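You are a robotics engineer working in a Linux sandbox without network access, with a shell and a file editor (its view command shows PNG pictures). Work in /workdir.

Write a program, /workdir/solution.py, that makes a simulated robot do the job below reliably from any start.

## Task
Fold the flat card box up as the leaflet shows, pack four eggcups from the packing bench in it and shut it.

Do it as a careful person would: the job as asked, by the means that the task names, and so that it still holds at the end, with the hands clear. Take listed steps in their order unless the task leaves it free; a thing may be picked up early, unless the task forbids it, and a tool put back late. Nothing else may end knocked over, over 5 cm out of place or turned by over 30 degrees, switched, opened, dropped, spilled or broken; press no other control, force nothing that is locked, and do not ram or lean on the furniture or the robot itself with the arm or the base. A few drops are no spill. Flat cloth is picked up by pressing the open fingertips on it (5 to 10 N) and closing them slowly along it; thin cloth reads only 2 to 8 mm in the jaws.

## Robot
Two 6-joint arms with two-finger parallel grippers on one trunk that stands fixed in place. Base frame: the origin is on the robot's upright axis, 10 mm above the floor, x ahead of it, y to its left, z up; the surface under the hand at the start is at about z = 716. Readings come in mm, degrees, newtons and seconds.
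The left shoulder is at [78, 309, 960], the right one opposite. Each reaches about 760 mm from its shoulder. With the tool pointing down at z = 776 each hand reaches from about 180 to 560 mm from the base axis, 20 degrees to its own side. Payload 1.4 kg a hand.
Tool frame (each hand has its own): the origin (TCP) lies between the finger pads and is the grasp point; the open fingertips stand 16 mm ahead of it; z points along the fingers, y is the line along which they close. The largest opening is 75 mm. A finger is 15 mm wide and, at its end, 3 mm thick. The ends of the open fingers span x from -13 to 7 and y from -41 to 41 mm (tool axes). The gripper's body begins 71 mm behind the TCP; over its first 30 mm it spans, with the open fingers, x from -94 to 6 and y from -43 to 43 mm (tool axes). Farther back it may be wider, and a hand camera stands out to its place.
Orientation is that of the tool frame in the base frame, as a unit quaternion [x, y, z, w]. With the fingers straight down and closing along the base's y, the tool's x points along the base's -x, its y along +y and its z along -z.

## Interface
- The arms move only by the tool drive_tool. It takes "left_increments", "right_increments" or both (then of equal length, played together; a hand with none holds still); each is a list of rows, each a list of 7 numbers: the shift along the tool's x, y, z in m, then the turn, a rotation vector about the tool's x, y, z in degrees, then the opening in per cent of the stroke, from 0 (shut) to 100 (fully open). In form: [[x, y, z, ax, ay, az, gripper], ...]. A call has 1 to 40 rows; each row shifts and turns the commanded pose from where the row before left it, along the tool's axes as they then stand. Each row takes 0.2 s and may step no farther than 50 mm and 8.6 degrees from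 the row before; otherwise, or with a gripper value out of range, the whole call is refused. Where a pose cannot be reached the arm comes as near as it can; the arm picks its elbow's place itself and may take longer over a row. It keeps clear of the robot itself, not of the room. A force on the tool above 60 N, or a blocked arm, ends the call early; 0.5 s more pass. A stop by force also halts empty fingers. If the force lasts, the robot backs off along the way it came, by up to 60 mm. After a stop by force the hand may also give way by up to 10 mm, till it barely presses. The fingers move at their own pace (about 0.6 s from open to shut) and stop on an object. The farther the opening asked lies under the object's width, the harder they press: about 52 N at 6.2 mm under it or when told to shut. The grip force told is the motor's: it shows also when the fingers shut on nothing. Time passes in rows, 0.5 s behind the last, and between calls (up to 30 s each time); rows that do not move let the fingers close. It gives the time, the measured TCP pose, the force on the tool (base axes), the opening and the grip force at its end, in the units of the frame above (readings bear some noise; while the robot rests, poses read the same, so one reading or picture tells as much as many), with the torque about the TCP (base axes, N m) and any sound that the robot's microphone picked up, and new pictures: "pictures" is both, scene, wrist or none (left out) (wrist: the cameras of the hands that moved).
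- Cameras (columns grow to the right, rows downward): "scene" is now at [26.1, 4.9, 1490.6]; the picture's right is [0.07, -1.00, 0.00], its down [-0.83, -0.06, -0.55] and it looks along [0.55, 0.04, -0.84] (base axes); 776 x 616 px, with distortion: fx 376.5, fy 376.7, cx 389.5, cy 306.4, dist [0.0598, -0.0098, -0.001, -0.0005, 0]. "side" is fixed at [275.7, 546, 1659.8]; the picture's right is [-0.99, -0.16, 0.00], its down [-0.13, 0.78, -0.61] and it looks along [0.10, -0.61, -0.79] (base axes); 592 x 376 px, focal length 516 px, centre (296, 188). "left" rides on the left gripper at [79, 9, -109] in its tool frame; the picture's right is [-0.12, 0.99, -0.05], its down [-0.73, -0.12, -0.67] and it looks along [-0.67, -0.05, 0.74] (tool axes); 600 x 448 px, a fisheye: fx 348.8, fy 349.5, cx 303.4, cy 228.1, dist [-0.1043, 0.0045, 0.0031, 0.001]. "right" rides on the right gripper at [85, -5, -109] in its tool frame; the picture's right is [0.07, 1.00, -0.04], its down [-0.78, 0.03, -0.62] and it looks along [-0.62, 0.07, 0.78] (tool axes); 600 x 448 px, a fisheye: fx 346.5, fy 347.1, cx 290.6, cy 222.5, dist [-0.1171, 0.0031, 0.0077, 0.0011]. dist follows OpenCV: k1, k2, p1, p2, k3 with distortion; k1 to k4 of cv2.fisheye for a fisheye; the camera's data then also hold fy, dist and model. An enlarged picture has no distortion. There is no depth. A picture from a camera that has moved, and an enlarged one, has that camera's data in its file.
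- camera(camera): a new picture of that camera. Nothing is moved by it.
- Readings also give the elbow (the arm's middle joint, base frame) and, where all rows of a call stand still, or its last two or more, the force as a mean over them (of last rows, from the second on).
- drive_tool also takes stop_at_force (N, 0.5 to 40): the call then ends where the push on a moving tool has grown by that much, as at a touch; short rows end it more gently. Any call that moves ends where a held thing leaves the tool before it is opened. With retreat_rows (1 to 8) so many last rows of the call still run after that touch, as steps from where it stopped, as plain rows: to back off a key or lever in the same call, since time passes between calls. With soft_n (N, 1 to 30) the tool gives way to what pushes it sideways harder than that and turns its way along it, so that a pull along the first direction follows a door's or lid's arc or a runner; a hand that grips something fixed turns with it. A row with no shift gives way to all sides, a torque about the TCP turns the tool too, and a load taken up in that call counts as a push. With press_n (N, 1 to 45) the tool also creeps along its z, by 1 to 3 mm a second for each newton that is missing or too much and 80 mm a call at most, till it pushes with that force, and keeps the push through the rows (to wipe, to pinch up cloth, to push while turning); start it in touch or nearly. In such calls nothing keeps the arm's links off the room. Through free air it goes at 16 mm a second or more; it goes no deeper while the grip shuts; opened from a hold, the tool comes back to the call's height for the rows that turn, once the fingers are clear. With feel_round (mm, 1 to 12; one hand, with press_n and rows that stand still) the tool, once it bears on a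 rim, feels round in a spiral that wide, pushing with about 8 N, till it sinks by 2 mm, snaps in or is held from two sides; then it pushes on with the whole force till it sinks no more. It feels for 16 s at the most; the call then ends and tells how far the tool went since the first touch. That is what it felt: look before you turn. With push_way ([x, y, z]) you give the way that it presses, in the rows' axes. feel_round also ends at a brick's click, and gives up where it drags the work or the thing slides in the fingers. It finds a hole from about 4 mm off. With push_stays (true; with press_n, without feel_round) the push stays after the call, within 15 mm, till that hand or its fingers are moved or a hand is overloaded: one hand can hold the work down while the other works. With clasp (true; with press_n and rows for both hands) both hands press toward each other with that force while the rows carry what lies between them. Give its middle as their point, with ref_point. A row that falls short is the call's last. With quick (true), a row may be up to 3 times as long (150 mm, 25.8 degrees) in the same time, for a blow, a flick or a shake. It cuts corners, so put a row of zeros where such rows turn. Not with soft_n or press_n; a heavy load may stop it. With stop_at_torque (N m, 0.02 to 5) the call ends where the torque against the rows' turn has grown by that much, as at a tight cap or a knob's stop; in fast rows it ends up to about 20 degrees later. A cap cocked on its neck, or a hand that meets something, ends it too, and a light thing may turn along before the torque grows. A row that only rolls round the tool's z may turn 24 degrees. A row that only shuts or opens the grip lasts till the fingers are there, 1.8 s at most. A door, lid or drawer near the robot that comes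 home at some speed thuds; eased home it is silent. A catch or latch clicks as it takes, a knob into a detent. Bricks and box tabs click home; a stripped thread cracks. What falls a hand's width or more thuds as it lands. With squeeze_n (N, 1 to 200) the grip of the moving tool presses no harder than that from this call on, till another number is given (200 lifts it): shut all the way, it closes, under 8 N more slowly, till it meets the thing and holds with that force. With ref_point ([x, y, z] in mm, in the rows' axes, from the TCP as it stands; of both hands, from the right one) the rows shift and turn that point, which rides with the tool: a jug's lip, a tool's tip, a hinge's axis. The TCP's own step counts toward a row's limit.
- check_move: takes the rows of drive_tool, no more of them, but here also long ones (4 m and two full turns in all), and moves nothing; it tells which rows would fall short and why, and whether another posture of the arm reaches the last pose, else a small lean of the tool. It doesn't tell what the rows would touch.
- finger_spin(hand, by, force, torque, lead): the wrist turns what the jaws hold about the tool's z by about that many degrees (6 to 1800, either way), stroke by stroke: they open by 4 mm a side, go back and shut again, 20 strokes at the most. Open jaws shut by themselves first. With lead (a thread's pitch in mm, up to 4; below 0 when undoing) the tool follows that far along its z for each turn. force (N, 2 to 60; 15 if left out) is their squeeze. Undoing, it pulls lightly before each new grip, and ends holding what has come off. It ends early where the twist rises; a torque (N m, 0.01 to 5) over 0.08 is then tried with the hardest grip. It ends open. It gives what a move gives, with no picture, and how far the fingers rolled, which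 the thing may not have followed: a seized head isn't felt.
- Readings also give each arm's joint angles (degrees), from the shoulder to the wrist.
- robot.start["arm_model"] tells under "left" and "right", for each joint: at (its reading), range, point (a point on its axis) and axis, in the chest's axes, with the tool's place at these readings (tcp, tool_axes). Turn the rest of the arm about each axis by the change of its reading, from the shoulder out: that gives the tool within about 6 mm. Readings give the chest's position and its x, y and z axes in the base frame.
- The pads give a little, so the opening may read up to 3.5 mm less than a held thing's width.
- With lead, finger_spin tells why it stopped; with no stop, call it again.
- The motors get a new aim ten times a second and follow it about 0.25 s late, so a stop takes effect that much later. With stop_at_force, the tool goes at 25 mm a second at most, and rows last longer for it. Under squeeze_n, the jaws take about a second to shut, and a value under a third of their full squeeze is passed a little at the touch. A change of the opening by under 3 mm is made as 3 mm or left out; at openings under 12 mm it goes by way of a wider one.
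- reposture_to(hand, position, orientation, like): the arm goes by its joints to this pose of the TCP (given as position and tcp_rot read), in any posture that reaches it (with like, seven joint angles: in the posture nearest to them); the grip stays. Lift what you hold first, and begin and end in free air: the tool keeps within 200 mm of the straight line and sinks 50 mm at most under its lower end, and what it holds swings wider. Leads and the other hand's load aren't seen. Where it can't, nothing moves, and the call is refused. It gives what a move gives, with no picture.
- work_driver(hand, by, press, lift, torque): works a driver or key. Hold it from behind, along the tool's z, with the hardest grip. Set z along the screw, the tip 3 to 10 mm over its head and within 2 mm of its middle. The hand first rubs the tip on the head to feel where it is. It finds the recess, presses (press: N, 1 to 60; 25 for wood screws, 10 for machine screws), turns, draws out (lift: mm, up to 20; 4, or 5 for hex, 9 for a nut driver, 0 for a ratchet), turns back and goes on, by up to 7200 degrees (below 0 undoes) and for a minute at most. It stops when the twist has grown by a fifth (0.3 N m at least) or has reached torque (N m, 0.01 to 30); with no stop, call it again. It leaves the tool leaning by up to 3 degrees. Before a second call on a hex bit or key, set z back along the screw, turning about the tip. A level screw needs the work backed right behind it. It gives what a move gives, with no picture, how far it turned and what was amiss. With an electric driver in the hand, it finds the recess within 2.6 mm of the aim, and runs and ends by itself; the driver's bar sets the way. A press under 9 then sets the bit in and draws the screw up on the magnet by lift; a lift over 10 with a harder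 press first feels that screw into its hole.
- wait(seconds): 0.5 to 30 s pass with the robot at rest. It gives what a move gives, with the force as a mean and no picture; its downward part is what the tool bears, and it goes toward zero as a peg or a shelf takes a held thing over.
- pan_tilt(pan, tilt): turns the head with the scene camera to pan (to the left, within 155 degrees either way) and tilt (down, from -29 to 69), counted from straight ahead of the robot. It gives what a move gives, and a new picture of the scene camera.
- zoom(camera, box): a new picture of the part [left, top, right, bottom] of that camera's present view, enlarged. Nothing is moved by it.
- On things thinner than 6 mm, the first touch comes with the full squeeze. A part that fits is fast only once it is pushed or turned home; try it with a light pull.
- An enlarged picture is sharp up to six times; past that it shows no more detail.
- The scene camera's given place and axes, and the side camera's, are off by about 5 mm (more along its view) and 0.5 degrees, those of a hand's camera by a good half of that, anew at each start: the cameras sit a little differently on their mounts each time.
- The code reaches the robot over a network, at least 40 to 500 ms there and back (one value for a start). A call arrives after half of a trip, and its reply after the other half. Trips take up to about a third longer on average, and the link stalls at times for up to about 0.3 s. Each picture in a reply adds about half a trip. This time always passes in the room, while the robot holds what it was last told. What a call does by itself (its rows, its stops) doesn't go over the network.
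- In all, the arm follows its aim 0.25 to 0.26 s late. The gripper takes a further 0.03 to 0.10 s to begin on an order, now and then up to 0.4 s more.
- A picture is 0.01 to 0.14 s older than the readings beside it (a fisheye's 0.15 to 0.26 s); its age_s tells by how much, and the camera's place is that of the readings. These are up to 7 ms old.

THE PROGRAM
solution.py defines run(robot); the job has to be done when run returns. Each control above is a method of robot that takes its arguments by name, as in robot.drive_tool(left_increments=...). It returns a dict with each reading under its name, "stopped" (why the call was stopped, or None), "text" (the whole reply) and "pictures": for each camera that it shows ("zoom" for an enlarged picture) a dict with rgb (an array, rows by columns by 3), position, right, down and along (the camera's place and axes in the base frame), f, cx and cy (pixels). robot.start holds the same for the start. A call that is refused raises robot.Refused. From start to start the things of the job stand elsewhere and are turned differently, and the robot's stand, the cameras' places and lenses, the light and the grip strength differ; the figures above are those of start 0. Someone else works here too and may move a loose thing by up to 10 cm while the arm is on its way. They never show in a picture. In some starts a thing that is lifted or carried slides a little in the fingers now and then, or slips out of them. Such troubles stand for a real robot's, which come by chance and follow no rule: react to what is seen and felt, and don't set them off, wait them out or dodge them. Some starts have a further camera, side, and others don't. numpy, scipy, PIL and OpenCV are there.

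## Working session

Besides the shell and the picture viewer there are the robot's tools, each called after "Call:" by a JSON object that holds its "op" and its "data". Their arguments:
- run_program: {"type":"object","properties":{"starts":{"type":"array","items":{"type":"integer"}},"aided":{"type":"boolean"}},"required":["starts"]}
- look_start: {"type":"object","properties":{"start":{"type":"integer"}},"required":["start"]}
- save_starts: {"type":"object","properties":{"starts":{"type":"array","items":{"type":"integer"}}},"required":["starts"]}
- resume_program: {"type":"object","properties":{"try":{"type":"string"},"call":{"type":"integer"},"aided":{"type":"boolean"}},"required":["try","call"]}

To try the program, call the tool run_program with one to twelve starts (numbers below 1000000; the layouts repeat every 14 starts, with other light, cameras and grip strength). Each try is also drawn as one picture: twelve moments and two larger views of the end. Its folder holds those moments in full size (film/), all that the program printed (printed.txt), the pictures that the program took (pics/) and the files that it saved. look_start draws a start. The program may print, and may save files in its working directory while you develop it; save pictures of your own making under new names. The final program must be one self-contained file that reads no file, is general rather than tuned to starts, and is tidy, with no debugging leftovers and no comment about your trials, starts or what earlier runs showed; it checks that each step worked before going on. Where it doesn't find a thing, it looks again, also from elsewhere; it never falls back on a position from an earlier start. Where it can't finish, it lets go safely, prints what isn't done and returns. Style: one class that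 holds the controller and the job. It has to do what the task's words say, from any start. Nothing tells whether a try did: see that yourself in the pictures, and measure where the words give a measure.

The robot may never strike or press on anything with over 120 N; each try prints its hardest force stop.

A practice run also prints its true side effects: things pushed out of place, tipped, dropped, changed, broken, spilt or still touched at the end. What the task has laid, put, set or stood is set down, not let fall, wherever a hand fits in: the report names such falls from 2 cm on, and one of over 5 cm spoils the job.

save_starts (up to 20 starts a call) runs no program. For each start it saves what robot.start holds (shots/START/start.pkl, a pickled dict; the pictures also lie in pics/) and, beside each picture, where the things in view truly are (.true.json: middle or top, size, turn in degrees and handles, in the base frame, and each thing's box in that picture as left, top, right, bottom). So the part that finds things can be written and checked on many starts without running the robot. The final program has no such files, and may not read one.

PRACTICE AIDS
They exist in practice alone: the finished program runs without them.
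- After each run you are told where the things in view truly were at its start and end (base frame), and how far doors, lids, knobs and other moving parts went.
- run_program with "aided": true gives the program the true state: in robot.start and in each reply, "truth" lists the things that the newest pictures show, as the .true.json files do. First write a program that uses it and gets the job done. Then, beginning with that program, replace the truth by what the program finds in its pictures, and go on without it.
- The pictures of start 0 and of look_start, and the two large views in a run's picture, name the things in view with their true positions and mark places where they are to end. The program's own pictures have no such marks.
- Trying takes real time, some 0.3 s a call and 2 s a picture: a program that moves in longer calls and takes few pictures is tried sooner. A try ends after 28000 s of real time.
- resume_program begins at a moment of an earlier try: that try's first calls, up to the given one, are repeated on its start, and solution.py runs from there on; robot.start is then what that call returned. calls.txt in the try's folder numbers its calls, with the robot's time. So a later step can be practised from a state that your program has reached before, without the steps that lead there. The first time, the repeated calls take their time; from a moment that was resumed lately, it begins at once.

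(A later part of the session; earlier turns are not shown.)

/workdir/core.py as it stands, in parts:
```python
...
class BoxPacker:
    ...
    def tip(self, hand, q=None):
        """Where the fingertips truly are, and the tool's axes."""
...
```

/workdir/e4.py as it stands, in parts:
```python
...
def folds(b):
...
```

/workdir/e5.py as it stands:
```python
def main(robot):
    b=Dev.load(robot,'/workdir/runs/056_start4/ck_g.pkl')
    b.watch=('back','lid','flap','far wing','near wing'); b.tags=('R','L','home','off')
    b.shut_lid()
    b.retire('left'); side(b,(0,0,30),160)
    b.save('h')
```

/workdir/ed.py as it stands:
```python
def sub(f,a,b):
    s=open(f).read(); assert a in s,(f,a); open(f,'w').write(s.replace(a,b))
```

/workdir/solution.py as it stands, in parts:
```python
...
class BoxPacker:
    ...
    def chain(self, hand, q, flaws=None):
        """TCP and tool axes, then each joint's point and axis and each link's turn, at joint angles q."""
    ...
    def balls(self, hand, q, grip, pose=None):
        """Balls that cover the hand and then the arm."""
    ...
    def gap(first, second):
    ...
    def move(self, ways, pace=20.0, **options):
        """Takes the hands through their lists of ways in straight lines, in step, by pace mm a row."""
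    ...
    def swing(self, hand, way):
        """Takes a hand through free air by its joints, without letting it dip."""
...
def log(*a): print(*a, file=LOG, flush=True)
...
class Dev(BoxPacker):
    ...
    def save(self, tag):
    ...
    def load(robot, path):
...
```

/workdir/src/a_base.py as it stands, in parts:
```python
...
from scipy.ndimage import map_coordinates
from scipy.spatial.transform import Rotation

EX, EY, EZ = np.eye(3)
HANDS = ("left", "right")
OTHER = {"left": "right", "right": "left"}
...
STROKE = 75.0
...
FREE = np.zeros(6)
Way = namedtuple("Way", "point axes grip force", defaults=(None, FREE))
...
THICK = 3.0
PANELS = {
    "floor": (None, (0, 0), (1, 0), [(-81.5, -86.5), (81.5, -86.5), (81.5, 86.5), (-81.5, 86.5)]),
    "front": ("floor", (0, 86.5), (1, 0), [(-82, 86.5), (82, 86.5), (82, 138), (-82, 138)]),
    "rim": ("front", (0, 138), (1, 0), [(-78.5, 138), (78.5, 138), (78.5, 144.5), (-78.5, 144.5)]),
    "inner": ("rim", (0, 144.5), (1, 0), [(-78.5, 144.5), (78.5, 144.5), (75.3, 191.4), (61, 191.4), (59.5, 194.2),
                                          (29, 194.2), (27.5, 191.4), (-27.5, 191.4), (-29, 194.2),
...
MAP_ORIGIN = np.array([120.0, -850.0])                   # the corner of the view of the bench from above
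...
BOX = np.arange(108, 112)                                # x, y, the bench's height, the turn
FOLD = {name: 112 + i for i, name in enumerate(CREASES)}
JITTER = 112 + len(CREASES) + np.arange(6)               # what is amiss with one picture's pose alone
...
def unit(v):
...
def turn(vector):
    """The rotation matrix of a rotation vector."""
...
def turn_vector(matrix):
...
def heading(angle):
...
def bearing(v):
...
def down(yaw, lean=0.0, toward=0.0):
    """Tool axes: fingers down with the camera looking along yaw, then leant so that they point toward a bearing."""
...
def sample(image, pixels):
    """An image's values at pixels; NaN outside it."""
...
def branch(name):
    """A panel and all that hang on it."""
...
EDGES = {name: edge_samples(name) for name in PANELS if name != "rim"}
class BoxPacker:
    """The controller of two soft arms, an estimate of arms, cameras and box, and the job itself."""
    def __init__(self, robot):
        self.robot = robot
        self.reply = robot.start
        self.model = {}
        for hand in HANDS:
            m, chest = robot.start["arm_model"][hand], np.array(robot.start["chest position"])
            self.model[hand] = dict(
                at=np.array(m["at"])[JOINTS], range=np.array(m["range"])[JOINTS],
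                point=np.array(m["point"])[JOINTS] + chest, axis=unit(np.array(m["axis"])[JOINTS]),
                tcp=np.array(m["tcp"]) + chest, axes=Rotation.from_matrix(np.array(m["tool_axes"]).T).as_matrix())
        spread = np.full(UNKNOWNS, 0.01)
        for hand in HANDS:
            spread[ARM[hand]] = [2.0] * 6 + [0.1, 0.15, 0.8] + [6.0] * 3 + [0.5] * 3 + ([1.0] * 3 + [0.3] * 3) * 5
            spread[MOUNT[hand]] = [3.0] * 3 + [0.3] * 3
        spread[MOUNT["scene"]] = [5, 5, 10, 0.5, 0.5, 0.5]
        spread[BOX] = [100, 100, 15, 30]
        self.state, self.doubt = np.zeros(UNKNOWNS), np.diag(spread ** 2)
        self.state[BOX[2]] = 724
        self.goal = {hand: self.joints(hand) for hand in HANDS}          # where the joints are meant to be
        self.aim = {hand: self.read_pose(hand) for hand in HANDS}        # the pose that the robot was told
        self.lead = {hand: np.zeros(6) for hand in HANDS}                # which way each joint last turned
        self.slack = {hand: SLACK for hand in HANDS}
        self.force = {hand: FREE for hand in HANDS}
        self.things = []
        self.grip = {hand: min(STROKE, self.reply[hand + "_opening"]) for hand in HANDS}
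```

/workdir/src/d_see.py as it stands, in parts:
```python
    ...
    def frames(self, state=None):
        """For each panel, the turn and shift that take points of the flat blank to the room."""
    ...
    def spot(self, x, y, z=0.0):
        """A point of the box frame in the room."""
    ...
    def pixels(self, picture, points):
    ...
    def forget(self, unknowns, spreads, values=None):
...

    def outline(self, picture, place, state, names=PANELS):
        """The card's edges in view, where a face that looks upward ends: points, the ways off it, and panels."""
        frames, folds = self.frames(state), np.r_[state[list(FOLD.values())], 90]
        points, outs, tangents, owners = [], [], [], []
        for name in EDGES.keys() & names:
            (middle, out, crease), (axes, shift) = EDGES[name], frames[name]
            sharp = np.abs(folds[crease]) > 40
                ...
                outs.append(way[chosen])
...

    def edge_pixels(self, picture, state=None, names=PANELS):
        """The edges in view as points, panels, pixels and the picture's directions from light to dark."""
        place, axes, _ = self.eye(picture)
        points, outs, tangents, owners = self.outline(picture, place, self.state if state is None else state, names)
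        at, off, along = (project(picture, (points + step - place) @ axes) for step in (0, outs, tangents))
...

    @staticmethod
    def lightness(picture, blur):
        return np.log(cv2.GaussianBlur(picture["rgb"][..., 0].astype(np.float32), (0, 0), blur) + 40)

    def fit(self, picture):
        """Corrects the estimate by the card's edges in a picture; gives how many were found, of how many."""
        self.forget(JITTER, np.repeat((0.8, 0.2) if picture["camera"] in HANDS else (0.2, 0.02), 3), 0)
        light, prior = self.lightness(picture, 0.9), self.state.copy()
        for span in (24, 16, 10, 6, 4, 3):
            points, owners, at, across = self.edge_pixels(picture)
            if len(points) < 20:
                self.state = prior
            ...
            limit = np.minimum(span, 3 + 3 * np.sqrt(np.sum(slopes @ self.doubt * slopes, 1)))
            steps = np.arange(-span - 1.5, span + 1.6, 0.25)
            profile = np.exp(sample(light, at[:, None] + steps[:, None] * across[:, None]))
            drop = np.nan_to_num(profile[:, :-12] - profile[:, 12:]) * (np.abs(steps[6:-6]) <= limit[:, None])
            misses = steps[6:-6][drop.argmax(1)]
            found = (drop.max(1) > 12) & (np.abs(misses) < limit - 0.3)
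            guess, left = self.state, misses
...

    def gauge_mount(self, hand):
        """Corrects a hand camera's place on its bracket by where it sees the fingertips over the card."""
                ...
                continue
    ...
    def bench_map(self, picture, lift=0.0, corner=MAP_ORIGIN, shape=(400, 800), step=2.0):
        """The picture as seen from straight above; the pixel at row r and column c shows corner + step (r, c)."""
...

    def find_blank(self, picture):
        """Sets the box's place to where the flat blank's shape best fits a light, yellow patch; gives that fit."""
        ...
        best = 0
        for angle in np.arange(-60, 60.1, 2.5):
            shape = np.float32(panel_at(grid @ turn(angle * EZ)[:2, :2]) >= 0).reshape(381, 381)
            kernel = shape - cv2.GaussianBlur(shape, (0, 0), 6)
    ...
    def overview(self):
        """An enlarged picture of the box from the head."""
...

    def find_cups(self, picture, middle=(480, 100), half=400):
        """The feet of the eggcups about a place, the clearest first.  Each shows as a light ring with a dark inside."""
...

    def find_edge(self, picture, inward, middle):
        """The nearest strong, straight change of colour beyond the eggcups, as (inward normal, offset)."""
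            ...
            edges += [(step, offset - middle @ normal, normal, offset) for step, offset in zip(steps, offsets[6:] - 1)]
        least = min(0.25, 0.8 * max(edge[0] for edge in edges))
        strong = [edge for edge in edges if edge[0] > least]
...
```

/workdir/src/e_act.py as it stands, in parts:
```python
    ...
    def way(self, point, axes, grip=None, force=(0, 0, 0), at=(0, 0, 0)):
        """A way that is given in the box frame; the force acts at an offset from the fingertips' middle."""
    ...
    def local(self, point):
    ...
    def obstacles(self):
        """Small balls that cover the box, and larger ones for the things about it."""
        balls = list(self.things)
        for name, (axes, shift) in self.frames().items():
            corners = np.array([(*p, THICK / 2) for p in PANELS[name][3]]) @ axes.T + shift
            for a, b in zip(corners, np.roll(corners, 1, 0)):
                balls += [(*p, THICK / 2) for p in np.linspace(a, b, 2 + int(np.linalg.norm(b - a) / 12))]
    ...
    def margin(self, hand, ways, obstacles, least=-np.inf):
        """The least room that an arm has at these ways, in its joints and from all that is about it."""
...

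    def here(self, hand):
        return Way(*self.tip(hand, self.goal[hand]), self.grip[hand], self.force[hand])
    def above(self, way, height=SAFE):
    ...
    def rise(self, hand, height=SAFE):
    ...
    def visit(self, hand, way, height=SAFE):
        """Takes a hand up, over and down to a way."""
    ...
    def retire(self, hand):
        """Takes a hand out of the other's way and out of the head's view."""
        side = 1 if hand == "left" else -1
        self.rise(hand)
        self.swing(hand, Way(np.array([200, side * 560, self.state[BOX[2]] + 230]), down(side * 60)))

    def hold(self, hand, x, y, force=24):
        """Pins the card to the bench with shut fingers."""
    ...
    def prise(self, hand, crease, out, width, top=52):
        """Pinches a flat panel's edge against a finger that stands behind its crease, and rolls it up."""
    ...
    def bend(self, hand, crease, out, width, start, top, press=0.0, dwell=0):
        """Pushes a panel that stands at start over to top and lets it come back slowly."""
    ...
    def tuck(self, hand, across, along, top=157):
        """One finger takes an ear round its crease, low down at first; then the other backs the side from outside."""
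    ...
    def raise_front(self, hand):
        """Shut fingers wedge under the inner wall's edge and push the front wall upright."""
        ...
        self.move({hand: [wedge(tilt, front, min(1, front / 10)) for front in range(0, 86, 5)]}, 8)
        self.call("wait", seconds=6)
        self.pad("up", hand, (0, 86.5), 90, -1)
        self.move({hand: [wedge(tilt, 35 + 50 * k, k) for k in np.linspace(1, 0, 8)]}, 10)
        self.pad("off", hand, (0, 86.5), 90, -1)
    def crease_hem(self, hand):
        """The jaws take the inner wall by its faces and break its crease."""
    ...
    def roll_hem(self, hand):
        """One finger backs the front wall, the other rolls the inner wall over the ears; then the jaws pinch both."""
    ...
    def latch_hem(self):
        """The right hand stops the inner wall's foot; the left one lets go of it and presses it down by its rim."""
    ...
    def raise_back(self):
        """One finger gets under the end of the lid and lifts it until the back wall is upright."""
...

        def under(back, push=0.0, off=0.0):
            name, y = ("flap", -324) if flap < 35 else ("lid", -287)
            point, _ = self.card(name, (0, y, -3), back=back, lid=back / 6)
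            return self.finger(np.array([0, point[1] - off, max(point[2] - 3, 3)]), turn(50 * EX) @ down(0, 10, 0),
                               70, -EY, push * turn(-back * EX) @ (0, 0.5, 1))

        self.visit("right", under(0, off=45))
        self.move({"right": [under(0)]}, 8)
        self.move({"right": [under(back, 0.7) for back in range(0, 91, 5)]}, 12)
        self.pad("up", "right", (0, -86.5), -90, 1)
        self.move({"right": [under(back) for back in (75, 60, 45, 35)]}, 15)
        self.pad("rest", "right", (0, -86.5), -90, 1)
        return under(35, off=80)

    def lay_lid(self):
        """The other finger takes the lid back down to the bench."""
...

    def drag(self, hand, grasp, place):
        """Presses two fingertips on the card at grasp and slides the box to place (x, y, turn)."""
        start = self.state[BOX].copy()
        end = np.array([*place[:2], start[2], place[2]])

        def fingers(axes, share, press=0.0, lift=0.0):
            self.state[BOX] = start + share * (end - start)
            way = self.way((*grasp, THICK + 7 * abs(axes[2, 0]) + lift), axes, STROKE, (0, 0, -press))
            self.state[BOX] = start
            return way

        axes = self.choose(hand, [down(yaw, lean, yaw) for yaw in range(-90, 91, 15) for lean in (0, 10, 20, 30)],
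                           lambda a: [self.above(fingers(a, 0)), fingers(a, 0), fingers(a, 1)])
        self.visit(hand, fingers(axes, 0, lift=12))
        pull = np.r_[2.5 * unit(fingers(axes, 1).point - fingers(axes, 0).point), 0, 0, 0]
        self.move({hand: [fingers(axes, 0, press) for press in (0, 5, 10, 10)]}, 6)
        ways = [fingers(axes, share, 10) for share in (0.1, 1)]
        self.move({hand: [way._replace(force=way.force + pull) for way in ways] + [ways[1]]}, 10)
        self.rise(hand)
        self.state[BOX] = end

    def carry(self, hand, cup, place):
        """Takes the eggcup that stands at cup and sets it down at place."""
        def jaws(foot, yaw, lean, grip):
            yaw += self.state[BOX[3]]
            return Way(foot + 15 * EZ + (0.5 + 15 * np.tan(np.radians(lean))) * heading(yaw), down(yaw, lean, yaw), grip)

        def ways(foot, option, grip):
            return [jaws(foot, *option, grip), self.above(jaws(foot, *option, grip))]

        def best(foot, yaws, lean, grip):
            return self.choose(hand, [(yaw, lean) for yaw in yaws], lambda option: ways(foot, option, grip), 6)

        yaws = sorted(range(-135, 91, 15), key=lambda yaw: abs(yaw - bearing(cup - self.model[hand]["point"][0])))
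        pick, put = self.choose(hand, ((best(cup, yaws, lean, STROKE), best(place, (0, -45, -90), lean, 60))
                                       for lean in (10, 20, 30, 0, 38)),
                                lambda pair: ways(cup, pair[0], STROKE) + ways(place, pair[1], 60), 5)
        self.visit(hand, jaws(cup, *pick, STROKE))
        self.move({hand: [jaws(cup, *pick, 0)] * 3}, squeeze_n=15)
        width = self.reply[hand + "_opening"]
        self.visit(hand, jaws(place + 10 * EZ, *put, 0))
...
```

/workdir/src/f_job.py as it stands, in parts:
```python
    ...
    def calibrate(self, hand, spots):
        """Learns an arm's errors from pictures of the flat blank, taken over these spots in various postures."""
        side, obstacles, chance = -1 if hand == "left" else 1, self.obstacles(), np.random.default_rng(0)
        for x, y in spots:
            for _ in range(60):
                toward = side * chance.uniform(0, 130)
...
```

View /workdir/tmp/a.png

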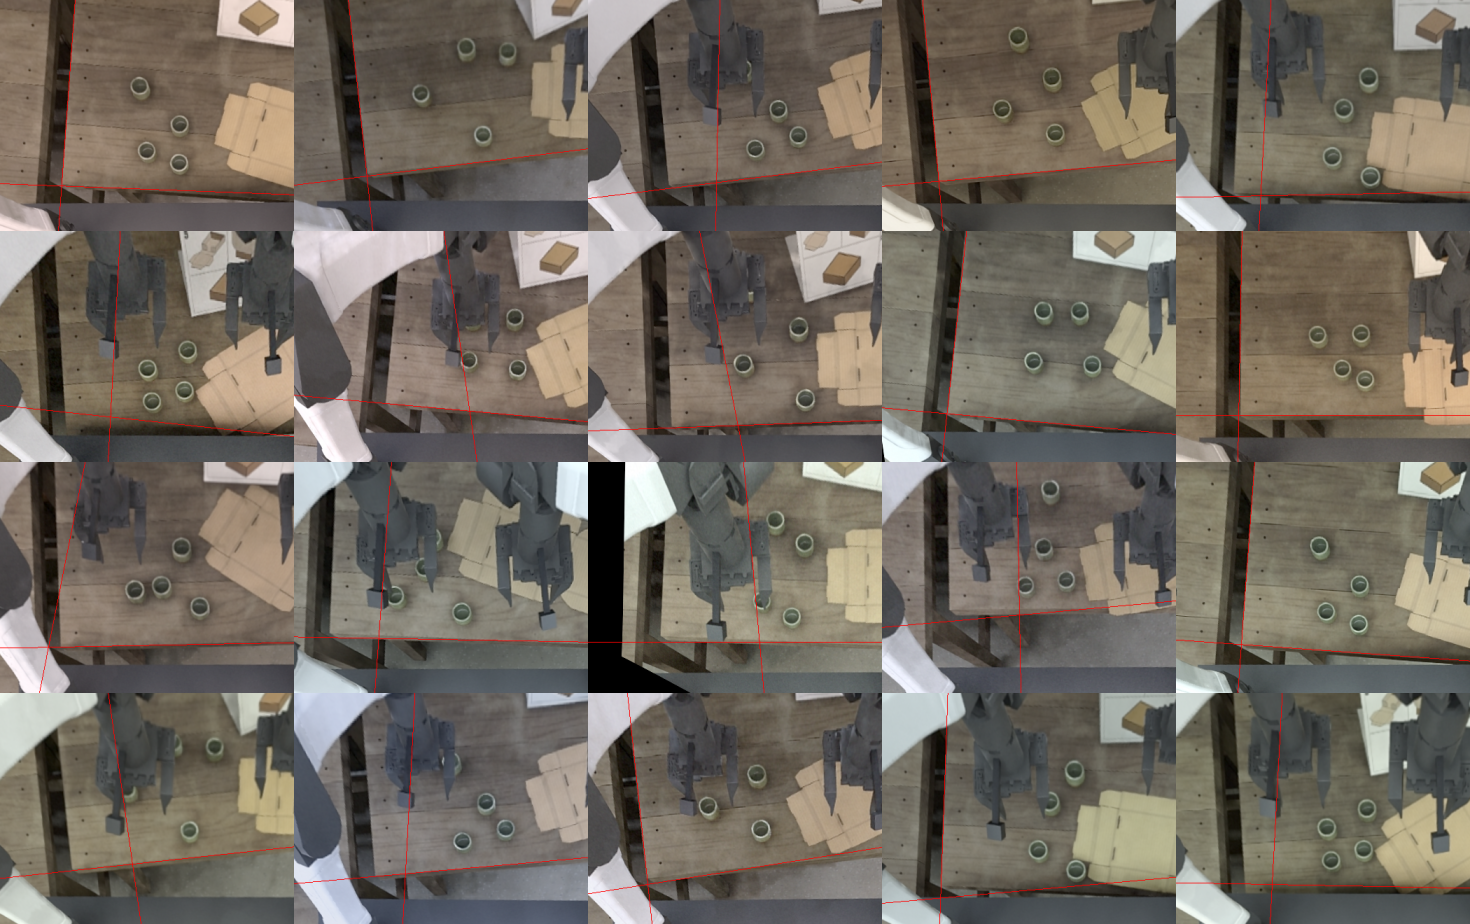

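```bash
cd /workdir && python3 - <<'E'
from ed import sub
f='src/d_see.py'
sub(f,'def find_edge(self, picture, inward, middle):','def find_edge(self, picture, inward, middle, least):')
sub(f,'least = min(0.25, 0.8','least = min(least, 0.8')
sub(f,'''    def fit(self, picture):
        """Corrects the estimate by the card's edges in a picture; gives how many were found, of how many."""
        self.forget(JITTER, np.repeat((0.8, 0.2) if picture["camera"] in HANDS else (0.2, 0.02), 3), 0)
        light, prior = self.lightness(picture, 0.9), self.state.copy()
        for span in (24, 16, 10, 6, 4, 3):
            points, owners, at, across = self.edge_pixels(picture)
''','''    def fit(self, picture, names=PANELS):
        """Corrects the estimate by the card's edges in a picture; gives how many were found, of how many."""
        self.forget(JITTER, np.repeat((0.8, 0.2) if picture["camera"] in HANDS else (0.2, 0.02), 3), 0)
        prior = self.state.copy()
        for span in (24, 16, 10, 6, 4, 3):
            points, owners, at, across = self.edge_pixels(picture, self.state, names)
''')
sub(f,'''            steps = np.arange(-span - 1.5, span + 1.6, 0.25)
            profile = np.exp(sample(light, at[:, None] + steps[:, None] * across[:, None]))
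            drop = np.nan_to_num(profile[:, :-12] - profile[:, 12:]) * (np.abs(steps[6:-6]) <= limit[:, None])
            misses = steps[6:-6][drop.argmax(1)]
''','''            steps, drop = self.drops(picture, at, across, span)
            drop *= np.abs(steps) <= limit[:, None]
            misses = steps[drop.argmax(1)]
''')
sub(f,'''    def lightness(picture, blur):
        return np.log(cv2.GaussianBlur(picture["rgb"][..., 0].astype(np.float32), (0, 0), blur) + 40)
''','''    def drops(picture, at, across, span):
        """Steps of up to span pixels across each edge, and how much the picture's red falls at each of them."""
        steps = np.arange(-span - 1.5, span + 1.6, 0.25)
        profile = sample(cv2.GaussianBlur(picture["rgb"][..., 0].astype(np.float32), (0, 0), 0.9),
                         at[:, None] + steps[:, None] * across[:, None])
        return steps[6:-6], np.nan_to_num(profile[:, :-12] - profile[:, 12:])
''')
sub(f,'def edge_pixels(self, picture, state=None, names=PANELS):','def edge_pixels(self, picture, state, names):')
sub(f,'self.outline(picture, place, self.state if state is None else state, names)','self.outline(picture, place, state, names)')
sub(f,'def outline(self, picture, place, state, names=PANELS):','def outline(self, picture, place, state, names):')
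sub(f,'for name in EDGES.keys() & names:','for name in (name for name in EDGES if name in names):')
sub(f,'''    def gauge_mount(self, hand):''','''    def support(self, pictures, unknowns, values, names):
        """How well the pictures bear out the edges of some panels, were some unknowns to have these values."""
        state, total = self.state.copy(), 0
        state[unknowns] = values
        for picture in pictures:
            _, _, at, across = self.edge_pixels(picture, state, names)
            steps, drop = self.drops(picture, at, across, 3)
            total += np.sum((np.minimum(drop / 25, 1) * (1 - (steps / 5) ** 2)).max(1, initial=0) - 0.4)
        return total

    def look(self, cameras, folds={}):
        """Finds the box again and measures the folds that were worked on, each given as (least, likely, most)."""
        pictures = [self.overview() if camera == "scene" else self.shoot(camera) for camera in cameras]
        still = set(PANELS).difference(*map(branch, folds))
        self.forget([FOLD[name] for name in folds], 3, [likely for _, likely, _ in folds.values()])
        self.forget([FOLD[name] for name in still & FOLD.keys()], 1.5)
        self.forget(BOX[[0, 1, 3]], (6, 6, 2.5))
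        doubt = self.doubt.copy()
        found = sum(self.fit(picture, still)[0] for picture in pictures)
        for name, (least, likely, most) in folds.items():
            names = set(branch(name)).difference(*map(branch, folds.keys() & branch(name)[1:]))
            self.state[FOLD[name]] = max(np.arange(least, most + 1, 2.5), key=lambda angle:
                                         self.support(pictures, FOLD[name], angle, names) - abs(angle - likely) / 30)
        self.doubt = doubt
        return sum(self.fit(picture)[0] for picture in pictures)

    def gauge_mount(self, hand):''')
f='src/e_act.py'
s=open(f).read()
a=s.index('    @staticmethod\n    def pointings'); b=s.index('    def here(')
s=s[:a]+s[b:]
s=s.replace('''        self.call("wait", seconds=6)
        self.pad("wait", "left", (0, 86.5), 90, -1)
''','')
s=s.replace('''        return under(35, off=80)
''','''        self.move({"right": [under(35, off=80)]})
''')
s=s.replace('''        balls = list(self.things)
''','''        balls = [(*cup + 18 * heading(angle) + 27 * EZ, 8) for cup in self.cups for angle in range(0, 360, 45)]
''').replace('"""Small balls that cover the box, and larger ones for the things about it."""','"""Small balls that cover the rims of the eggcups and the edges of the box."""')
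open(f,'w').write(s)
sub('src/a_base.py','self.things = []','self.cups = []')
E
cat >> src/f_job.py <<'E'

    def fold(self, hand, name, least, folds, act):
        """Repeats an act until the pictures show the crease at its least angle or more."""
        for again in range(3):
            act(again)
            self.view(hand, name)
            self.look(("scene", hand), folds)
            if self.state[FOLD[name]] >= least:
                return
        raise RuntimeError(f"the {name} does not stay folded")

    def view(self, hand, name):
        """Takes a hand's camera to where it sees a crease from above."""
        side, (x, y) = -1 if hand == "left" else 1, PANELS[name][1]
        self.rise(hand, 110)
        self.swing(hand, self.way((x / 2 - 20, min(y, 90) - side * 40, 120), down(side * 45, 10, side * 45), STROKE))

    def pin(self, hand, x, y):
        """Has one hand hold the box down, with the other out of the way."""
        for other in HANDS:
            self.retire(other)
        self.look(["scene"])
        self.hold(hand, x, y)
        self.look(["scene"])

    def break_creases(self):
        for name, y, out, width in (("near side", -30, 180, 50.2), ("far side", -70, 0, 50.2),
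                                    ("far wing", -230, 0, 41.6), ("near wing", -230, 180, 41.6),
                                    ("flap", -299, -90, 40), ("inner", 138, 90, 53.4)):
            hand = "left" if y > 0 else "right"
            self.retire(OTHER[hand])
            self.fold(hand, name, 10, {name: (0, 20, 35)},
                      lambda again: self.prise(hand, (PANELS[name][1][0], y), out, width))

    def raise_sides(self):
        self.pin("left", 0, 30)
        for side, out in (("far", 0), ("near", 180)):
            name = side + " side"
            self.fold("right", name, 84, {name: (0, 90, 110), side + " front ear": (-50, -20, 10),
                                          side + " back ear": (-50, -20, 10)},
                      lambda again: self.bend("right", PANELS[name][1], out, 50.2, self.state[FOLD[name]],
                                              150 + 4 * again, 11 + 4 * again, 10))

    def tuck_ears(self):
        for hand, end, along in (("right", "back", -1), ("left", "front", 1)):
            if hand == "left":
                self.pin("right", -8, -18)
            for side, across in (("far", 1), ("near", -1)):
                name = f"{side} {end} ear"
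                self.fold(hand, name, 72, {side + " side": (60, 87, 100), name: (-40, 85, 105)},
                          lambda again: self.tuck(hand, across, along))

    def fold_front(self):
        self.fold("left", "front", 35, {"front": (0, 47, 65), "inner": (0, 22, 45)}, lambda again: self.raise_front("left"))
        self.fold("left", "inner", 35, {"front": (15, 47, 65), "inner": (10, 48, 70)}, lambda again: self.crease_hem("left"))
        self.roll_hem("left")
        self.latch_hem()
        self.state[[FOLD[name] for name in ("front", "rim", "inner", "far side", "near side", "far front ear", "near front ear")]] = 90

    def fold_back(self):
        self.pin("left", 0, 5)
        self.raise_back()
        self.look(("scene", "right"), {"back": (0, 33, 60)})
        self.lay_lid()
        self.view("right", "lid")
        self.look(("scene", "right"), {"back": (0, 5, 40)})

    def fold_lid(self):
        self.state[FOLD["back"]] = 0
        self.pin("left", 0, -175)
        for name, out in (("far wing", 0), ("near wing", 180)):
            self.fold("right", name, 91, {name: (0, 95, 110)},
                      lambda again: self.bend("right", PANELS[name][1], out, 41.6, self.state[FOLD[name]], 165, 6, 0.5 + again))
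        self.fold("right", "flap", 45, {"flap": (0, 58, 80)},
                  lambda again: self.bend("right", PANELS["flap"][1], -90, 40, self.state[FOLD["flap"]], 105))
        self.pin("left", 0, 5)
        self.raise_back()
        self.look(("scene", "right"), {"back": (0, 33, 60)})
E
python3 - <<'E'
from ed import sub
sub('/workdir/src/e_act.py','''        self.rise(hand)
        self.swing(hand, Way(np.array([200, side * 560, self.state[BOX[2]] + 230]), down(side * 60)))
''','''        way = Way(np.array([200, side * 560, self.state[BOX[2]] + 230]), down(side * 60))
        if np.linalg.norm(self.here(hand).point - way.point) > 50:
            self.rise(hand)
            self.swing(hand, way)
''')
E
./build.sh "e4.py e5.py"
cat > feas.py <<'E'
"""dry feasibility of the folding steps at work poses"""
import os,sys,pickle,numpy as np,traceback
os.chdir('/workdir/tmp/dry'); open('log.txt','w').close(); sys.path.insert(0,'/workdir')
import solution as S
from solution import *
start=pickle.load(open('/workdir/shots/4/start.pkl','rb'))
class R: start=start
class D(BoxPacker):
    out=[]; foot=[]
    def call(b,control,**k):
        r=dict(start,stopped=None,text='heard: click')
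        for h in HANDS:
            t,A=b.chain(h,b.goal[h])[:2]; r[h+'_position']=t; r[h+'_tcp_rot']=Rotation.from_matrix(A).as_quat(); r[h+'_joint angles']=np.insert(b.goal[h],2,0); r[h+'_opening']=b.grip[h]
        b.reply=r; return r
    def posture(b,h): return b.goal[h]
    def pad(b,*a): pass
    def shoot(b,*a): pass
    def look(b,c,folds={}):
        for n,v in folds.items(): b.state[FOLD[n]]=v[1]
        return 100
    def choose(b,h,o,w,*a):
        o=BoxPacker.choose(b,h,o,w,*a); m=b.margin(h,w(o),b.obstacles())
        if m<2: b.out.append('%s:%.0f%s'%(traceback.extract_stack()[-2].name[:7],m,'' if m<-50 else 'jebxta'[b.rooms.argmin()]))
        return o
    def play(b,tracks,**o):
        n=len(next(iter(tracks.values()))); g=tg=99
        for k in list(range(0,n,3))+[n-1]:
            B=[b.balls(h,*(tracks[h][k][:2] if h in tracks else (b.goal[h],b.grip[h]))) for h in HANDS]
            g=min(g,b.gap(*B)); tg=min(tg,*map(b.trunk_gap,B))
            for p in np.vstack(B):
                d=p[2]-b.state[BOX[2]]-42
                if d<p[3]: b.foot.append((*b.local(p[:3])[:2],np.sqrt(p[3]**2-max(d,0)**2)))
        if g<8 or tg<8: b.out.append('%s:G%.0f/T%.0f'%([f.name for f in traceback.extract_stack() if f.name not in('play','move','visit','swing','rise','both')][-1][:7],g,tg))
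        BoxPacker.play(b,tracks,**o)
def go(x,y,th,steps=('break_creases','raise_sides','tuck_ears','fold_front','fold_back','fold_lid','shut_lid')):
    b=D(R); b.out=[]; b.state[BOX]=(x,y,722,th)
    for h in HANDS: b.retire(h)
    for s in steps:
        try: getattr(b,s)()
        except RuntimeError as e: b.out.append('FAIL '+s+' '+str(e)[4:9]); b.force={h:FREE for h in HANDS}
    print(x,y,th,*b.out,flush=True); return b
if __name__=='__main__':
    for a in sys.argv[1:]: b=go(*map(float,a.split(',')))
    np.save('foot.npy',np.array(D.foot))
E
time python3 feas.py 370,0,0 395,-15,-3 400,0,0 420,0,3 440,0,7 460,0,7
```

```text
370.0 0.0 0.0 prise:1j
395.0 -15.0 -3.0 prise:0j prise:-0j
400.0 0.0 0.0 prise:0j prise:2j
420.0 0.0 3.0 prise:-58 FAIL break_creases right
440.0 0.0 7.0 prise:-56 FAIL break_creases right FAIL raise_sides right tuck:-199 FAIL tuck_ears right FAIL fold_back right
460.0 0.0 7.0 prise:-51 FAIL break_creases right stance:-126 FAIL raise_sides right tuck:-271 FAIL tuck_ears right FAIL fold_back right stance:-62 FAIL fold_lid right
real	0m30.243s
user	0m29.881s
sys	0m0.440s
```

```bash
cd /workdir && python3 feas.py 408,3,2 408,-13,-3 388,3,-3 388,-13,3 && python3 - <<'E'
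import numpy as np
F=np.load('/workdir/tmp/dry/foot.npy')
for y in range(-480,400,40):
    m=np.abs(F[:,1]-y)<F[:,2]+20
    if m.any(): print(y,int((F[m,0]-F[m,2]).min()),int((F[m,0]+F[m,2]).max()),end=' | ')
print((F[:,1]+F[:,2]).max())
E
```

```text
408.0 3.0 2.0 prise:-2j prise:-1j
408.0 -13.0 -3.0
388.0 3.0 -3.0 prise:-0j
388.0 -13.0 3.0 prise:0j prise:-1j
-440 -14 107 | -400 -14 107 | -360 -119 96 | -320 -133 133 | -280 -146 141 | -240 -149 148 | -200 -139 148 | -160 -137 137 | -120 -136 133 | -80 -160 162 | -40 -161 162 | 0 -161 40 | 40 -88 87 | 80 -112 111 | 120 -133 133 | 160 -137 137 | 200 -93 93 | 240 -94 94 | 280 -133 133 | 320 -133 133 | 307.3781798809893
```

```bash
cd /workdir && python3 - <<'E'
from ed import sub
f='src/d_see.py'
s=open(f).read()
a=s.index('    def find_blank('); b=s.index('    def find_cups(')
s=s[:a]+'''    def corners(self):
        """The corners of each panel in the room."""
        return [np.array([(*p, THICK / 2) for p in PANELS[name][3]]) @ axes.T + shift
                for name, (axes, shift) in self.frames().items()]

    def find_box(self, picture):
        """Sets the box's place to where its shape best fits a light, yellow patch; gives that fit."""
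        view, eye, middle = self.bench_map(picture), self.eye(picture)[0], self.spot(0, 0)
        yellow = cv2.copyMakeBorder(np.clip(1.5 * view[..., 0] - view[..., 2] - 0.3 * view[..., 1], 0, None),
                                    170, 170, 170, 170, cv2.BORDER_REPLICATE)
        fits = []
        for self.state[BOX[3]] in np.arange(-60, 60.1, 2.5):
            shape = np.zeros((381, 381), np.float32)
            for corners in self.corners():
                shadow = eye + (corners - eye) * (middle[2] - eye[2]) / (corners[:, 2:] - eye[2])
                cv2.fillPoly(shape, [np.int32(np.round((shadow - middle)[:, 1::-1] / 2)) + 190], 1)
            kernel = shape - cv2.GaussianBlur(shape, (0, 0), 6)
            _, score, _, at = cv2.minMaxLoc(cv2.matchTemplate(yellow, 2 * kernel / np.abs(kernel).sum(), cv2.TM_CCORR))
            fits.append((score, *MAP_ORIGIN + 2 * (np.array(at[::-1]) + 20), self.state[BOX[3]]))
        self.forget(BOX[[0, 1, 3]], (30, 30, 5), max(fits)[1:])
        return max(fits)[0]

    def overview(self):
        """An enlarged picture of the box from the head."""
        at = self.pixels(self.scene, np.vstack(self.corners()))
        half = max(np.ptp(at, axis=0) / (2, 1.6)) + 22
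        return self.shoot("scene", np.tile((at.min(0) + at.max(0)) / 2, 2) + half * np.array([-1, -0.8, 1, 0.8]))

    def find_paper(self, picture):
        """The places that white things such as the leaflet cover: as light as the card, but bluer."""
        view = cv2.blur(self.bench_map(picture), (3, 3))[::4, ::4]
        card = sample(picture["rgb"].astype(float), self.pixels(picture, self.spot(0, 0)[None]))[0]
        white = (view[..., 1] > 0.8 * card[1]) & (view[..., 2] * card[0] > 1.15 * card[2] * view[..., 0])
        return MAP_ORIGIN + 8 * np.argwhere(cv2.morphologyEx(np.uint8(white), cv2.MORPH_OPEN, np.ones((3, 3))))

'''+s[b:]
s=s.replace("        for self.state[BOX[3]] in np.arange(-60, 60.1, 2.5):\n            shape = np.zeros","        for angle in np.arange(-60, 60.1, 2.5):\n            self.state[BOX[3]], shape = angle, np.zeros").replace("+ 20), self.state[BOX[3]]))","+ 20), angle))")
open(f,'w').write(s)
f='src/e_act.py'
sub(f,'''        for name, (axes, shift) in self.frames().items():
            corners = np.array([(*p, THICK / 2) for p in PANELS[name][3]]) @ axes.T + shift
''','''        for corners in self.corners():
''')
s=open(f).read()
a=s.index('    def drag(')
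s=s[:a]+'''    def drag(self, hand, grasp, place):
        """Presses two fingertips on the card at grasp and slides the box to place (x, y, turn)."""
        start = self.state[BOX].copy()
        end = np.array([*place[:2], start[2], place[2]])

        def fingers(axes, share, press=0.0, lift=0.0):
            self.state[BOX] = start + share * (end - start)
            way = self.way((*grasp, THICK + 7 * abs(axes[2, 0]) + lift), axes, STROKE, (0, 0, -press))
            self.state[BOX] = start
            return way

        axes = self.choose(hand, [down(yaw, lean, yaw) for lean in (0, 10, 20, 30) for yaw in range(-90, 91, 15)],
                           lambda a: [self.above(fingers(a, 0)), fingers(a, 0), fingers(a, 1)])
        self.visit(hand, fingers(axes, 0, lift=12))
        pull = np.r_[2.5 * unit(fingers(axes, 1).point - fingers(axes, 0).point), 0, 0, 0]
        self.move({hand: [fingers(axes, 0, press) for press in (0, 5, 10, 10)]}, 6)
        first, last = (fingers(axes, share, 10) for share in (0.1, 1))
        self.move({hand: [way._replace(force=way.force + pull) for way in (first, last)]}, 10)
        for _ in range(3):
            point, axes = self.tip(hand)
            pull += np.r_[0.1 * np.clip(last.point - point, -15, 15)[:2], 0, 0, 0, 80 * turn_vector(last.axes @ axes.T)[2]]
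            self.move({hand: [last._replace(force=last.force + pull)]})
        self.move({hand: [last._replace(force=last.force + share * pull) for share in (0.5, 0, 0)]})
        self.rise(hand)
        self.state[BOX] = end

    def cup_way(self, foot, yaw, lean, grip):
        """The jaws about an eggcup that stands at foot."""
        yaw += self.state[BOX[3]]
        return Way(foot + 15 * EZ + (0.5 + 12 * np.tan(np.radians(lean))) * heading(yaw), down(yaw, lean, yaw), grip)

    def cup_grips(self, cup, place):
        """The yaw and lean with which the left hand takes an eggcup, and those with which it sets it down."""
        def ways(foot, option, grip):
            return [self.cup_way(foot, *option, grip), self.above(self.cup_way(foot, *option, grip))]

        def best(foot, lean, grip):
            ahead = bearing(foot - self.model["left"]["point"][0]) * (not self.packed(foot))
            return self.choose("left", [(yaw, lean) for yaw in sorted(range(-120, 61, 15), key=lambda y: abs(y - ahead))],
                               lambda option: ways(foot, option, grip), 6)

        return self.choose("left", ((best(cup, lean, STROKE), best(place, lean, 60)) for lean in (10, 20, 30, 0, 38, 46, 55)),
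                           lambda pair: ways(cup, pair[0], STROKE) + ways(place, pair[1], 60), 4)

    def carry(self, cup, place):
        """Takes the eggcup that stands at cup and sets it down at place; tells whether it got there."""
        pick, put = self.cup_grips(cup, place)
        self.visit("left", self.above(self.cup_way(cup, *pick, STROKE)))
        seen = [foot for foot in self.find_cups(self.shoot("left"), cup, 70) if np.linalg.norm(foot - cup) < 25]
        if not seen:
            return False
        self.move({"left": [self.cup_way(seen[0] + lift * EZ, *pick, STROKE) for lift in (35, 0)]}, 10)
        self.move({"left": [self.cup_way(seen[0], *pick, 0)] * 5}, squeeze_n=20)
        for way in (self.above(self.cup_way(seen[0], *pick, 0)), self.above(self.cup_way(place, *put, 0)),
                    self.cup_way(place + 10 * EZ, *put, 0), self.cup_way(place - 2 * EZ, *put, 0)):
            if self.reply["left_opening"] > 30:
                self.move({"left": [way]}, 15 if way.point[2] > place[2] + 20 else 4)
        width = self.reply["left_opening"]
        self.move({"left": [self.here("left")._replace(grip=min(STROKE, width + 10))] * 2}, squeeze_n=200)
        self.rise("left")
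        return width > 30

    def packed(self, cup):
        return np.abs(self.local(cup)[:2]).max() < 75
'''
open(f,'w').write(s)
sub(f,'''        def under(back, push=0.0, off=0.0):''','''        def under(tilt, back, push=0.0, off=0.0):''')
sub(f,'turn(50 * EX) @ down(0, 10, 0),','turn(50 * EX) @ down(0, tilt, 0),')
sub(f,'''        self.visit("right", under(0, off=45))
        self.move({"right": [under(0)]}, 8)
        self.move({"right": [under(back, 0.7)''','''        tilt = self.choose("right", (10, 20, 30), lambda t: [under(t, 0, off=45), under(t, 35, off=80), under(t, 90)], 3)
        self.visit("right", under(tilt, 0, off=45))
        self.move({"right": [under(tilt, 0)]}, 8)
        self.move({"right": [under(tilt, back, 0.7)''')
sub(f,'[under(back) for','[under(tilt, back) for'); sub(f,'[under(35, off=80)]','[under(tilt, 35, off=80)]')
f='src/f_job.py'
sub(f,'''    def fold(self, hand''','''    def survey(self):
        """With both hands out of view, finds the box and the four eggcups; the head turns if it misses any."""
        for hand in HANDS:
            self.retire(hand)
        for pan, tilt in ((0, 62), (15, 55), (-20, 55)):
            self.call("pan_tilt", pan=pan, tilt=tilt)
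            self.scene = self.shoot("scene")
            if not self.fit(self.overview())[0]:
                self.find_box(self.scene)
                self.find_box(self.scene)
                if not (self.fit(self.scene)[0] and self.fit(self.overview())[0]):
                    continue
            self.cups = self.find_cups(self.scene)[:4]
            if len(self.cups) == 4:
                return
        raise RuntimeError("the box and four upright eggcups are not all to be seen")

    def get_ready(self):
        """Learns the bench and the arms, stands the eggcups aside and slides the blank between the hands."""
        self.survey()
        self.visit("right", self.way((0, -60, 40), down(30, 20, 30), STROKE))
        self.gauge_mount("right")
        self.calibrate("right", [(0, -60), (40, 0), (0, -160)])
        self.calibrate("left", [(0, 180), (60, 180), (-60, 180)])
        self.survey()
        self.edges = [self.find_edge(self.scene, 0, np.array([300, 80, 0]), 0.25),
                      self.find_edge(self.scene, -90, np.array([520, 300, 0]), 0.6)]
        self.paper = np.vstack([self.find_paper(self.scene), (1000, 0)])
        self.home = np.array([np.clip(self.paper[np.abs(self.paper[:, 1] + 75) < 285, 0].min() - 175, 370, 398), -5, 0])
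        self.clear_cups()
        self.shift(self.home)
        for hand, side, spots in (("right", 1, [(0, -300), (-80, -220), (80, -220), (100, -60), (100, 60), (0, 60),
                                                (-100, 60), (-100, -60), (0, -140), (0, -300)]),
                                  ("left", -1, [(0, 160), (-100, 100), (-100, -20), (0, -160), (100, -60), (100, 60),
                                                (100, 120), (0, 60), (0, -80), (0, 160)])):
            self.retire(OTHER[hand])
            self.visit(hand, self.way((0, -side * 60, 40), down(side * 60, 20, side * 60), STROKE))
            self.gauge_mount(hand)
            self.calibrate(hand, spots)
        self.forget(np.r_[np.arange(BOX[0]), BOX[2]], 0)

    def in_the_way(self, places):
        """How deep places lie in the room that the blank needs on its way home, and the hands need there."""
        x, y = (places - self.home[:2]).T
        depths = [np.minimum(np.where(y > 70, 200, 225) - x, 365 - y)]
        for *middle, angle in np.linspace(self.state[BOX[[0, 1, 3]]], self.home, 6)[1:]:
            x, y = ((places - middle) @ turn(angle * EZ)[:2, :2]).T
            depths.append(np.minimum(175 - np.abs(x), 240 - y))
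        return np.max([*depths, 0 * x], 0)

    def clear_cups(self):
        """Stands the eggcups that are in the way, or hard to reach, on a free part of the bench."""
        shoulder = self.model["left"]["point"][0, :2]
        places = np.mgrid[280:720:6, -60:560:6].reshape(2, -1).T
        lack = self.in_the_way(places) + np.maximum(70 - cdist(places, self.paper).min(1), 0)
        lack += 5 * sum(np.maximum(offset + 50 - places @ normal[:2], 0) for normal, offset in self.edges)
        for _ in range(12):
            feet = np.array(self.cups)[:, :2]
            reach = np.linalg.norm(feet - shoulder, axis=1)
            amiss = (self.in_the_way(feet) > 10) | (reach > 625)
            if not amiss.any():
                return
            cup = self.cups.pop(np.argmax(reach * amiss))
            crowding = np.maximum(78 - cdist(places, np.array(self.cups)[:, :2]).min(1), 0)
            place = np.r_[places[np.argmin(np.linalg.norm(places - shoulder, axis=1) + 30 * (lack + 2 * crowding))], cup[2]]
            if self.carry(cup, place):
                self.cups.append(place)
            else:
                self.survey()
        raise RuntimeError("no room could be cleared on the bench")

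    def shift(self, place):
        """Slides the box to a place (x, y, turn), unless it is there."""
        for _ in range(4):
            if (np.abs(self.state[BOX[[0, 1, 3]]] - place) < (10, 14, 3.5)).all():
                return
            self.retire("left")
            self.drag("right", (0, -20), place)
            self.retire("right")
            self.look(["scene"])
        raise RuntimeError("the box does not slide to its place")

    def fold(self, hand''')
sub(f,'''        for x, y in spots:
''','''        self.retire(OTHER[hand])
        for x, y in spots:
''')
sub(f,'''        for name, y, out, width in (("near side", -30, 180, 50.2), ("far side", -70, 0, 50.2),
                                    ("far wing", -230, 0, 41.6), ("near wing", -230, 180, 41.6),
                                    ("flap", -299, -90, 40), ("inner", 138, 90, 53.4)):
            hand = "left" if y > 0 else "right"
''','''        (normal, offset), x = self.edges[0], self.home[0]
        inside = self.home if offset + 160 < x else ((offset + 175 + 120 * normal[1]) / normal[0], -120, bearing(normal))
        for name, y, out, width in (("inner", 138, 90, 53.4), ("far side", -70, 0, 50.2), ("far wing", -230, 0, 41.6),
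                                    ("near side", -30, 180, 50.2), ("near wing", -230, 180, 41.6), ("flap", -299, -90, 40)):
            hand = "left" if y > 0 else "right"
            if name == "near side":
                self.shift(inside)
''')
sub(f,'''        self.pin("left", 0, 30)
''','''        self.shift(self.home)
        self.pin("left", 0, 30)
''')
sub(f,'''    def fold_back(self):
''','''    def fold_back(self):
        if self.state[BOX[0]] < self.edges[0][1] + 80:
            self.shift((min(435, self.edges[0][1] + 100), -15, 0))
''')
open(f,'a').write('''
    def pack(self):
        """Sets the eggcups in the four corners of the tray."""
        for _ in range(4):
            self.survey()
            if all(map(self.packed, self.cups)):
                return
            while not all(map(self.packed, self.cups)):
                self.cups.sort(key=lambda cup: (self.packed(cup), cup[0]))
                cup = self.cups.pop(0)
                place = max((self.spot(x, y, THICK) for x in (36, -36) for y in (-37, 31)),
                            key=lambda spot: min(60, *(np.linalg.norm(spot - other) for other in self.cups)))
                if not self.carry(cup, place):
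                    break
                self.cups.append(place)
        raise RuntimeError("not all eggcups stand in the box")
''')
sub('src/a_base.py','from scipy.spatial.transform','from scipy.spatial.distance import cdist\nfrom scipy.spatial.transform')
sub('src/a_base.py','        self.state[BOX[2]] = 724\n','        self.state[BOX] = (450, -150, 724, 0)\n')
E
```

```text
(no output)
```

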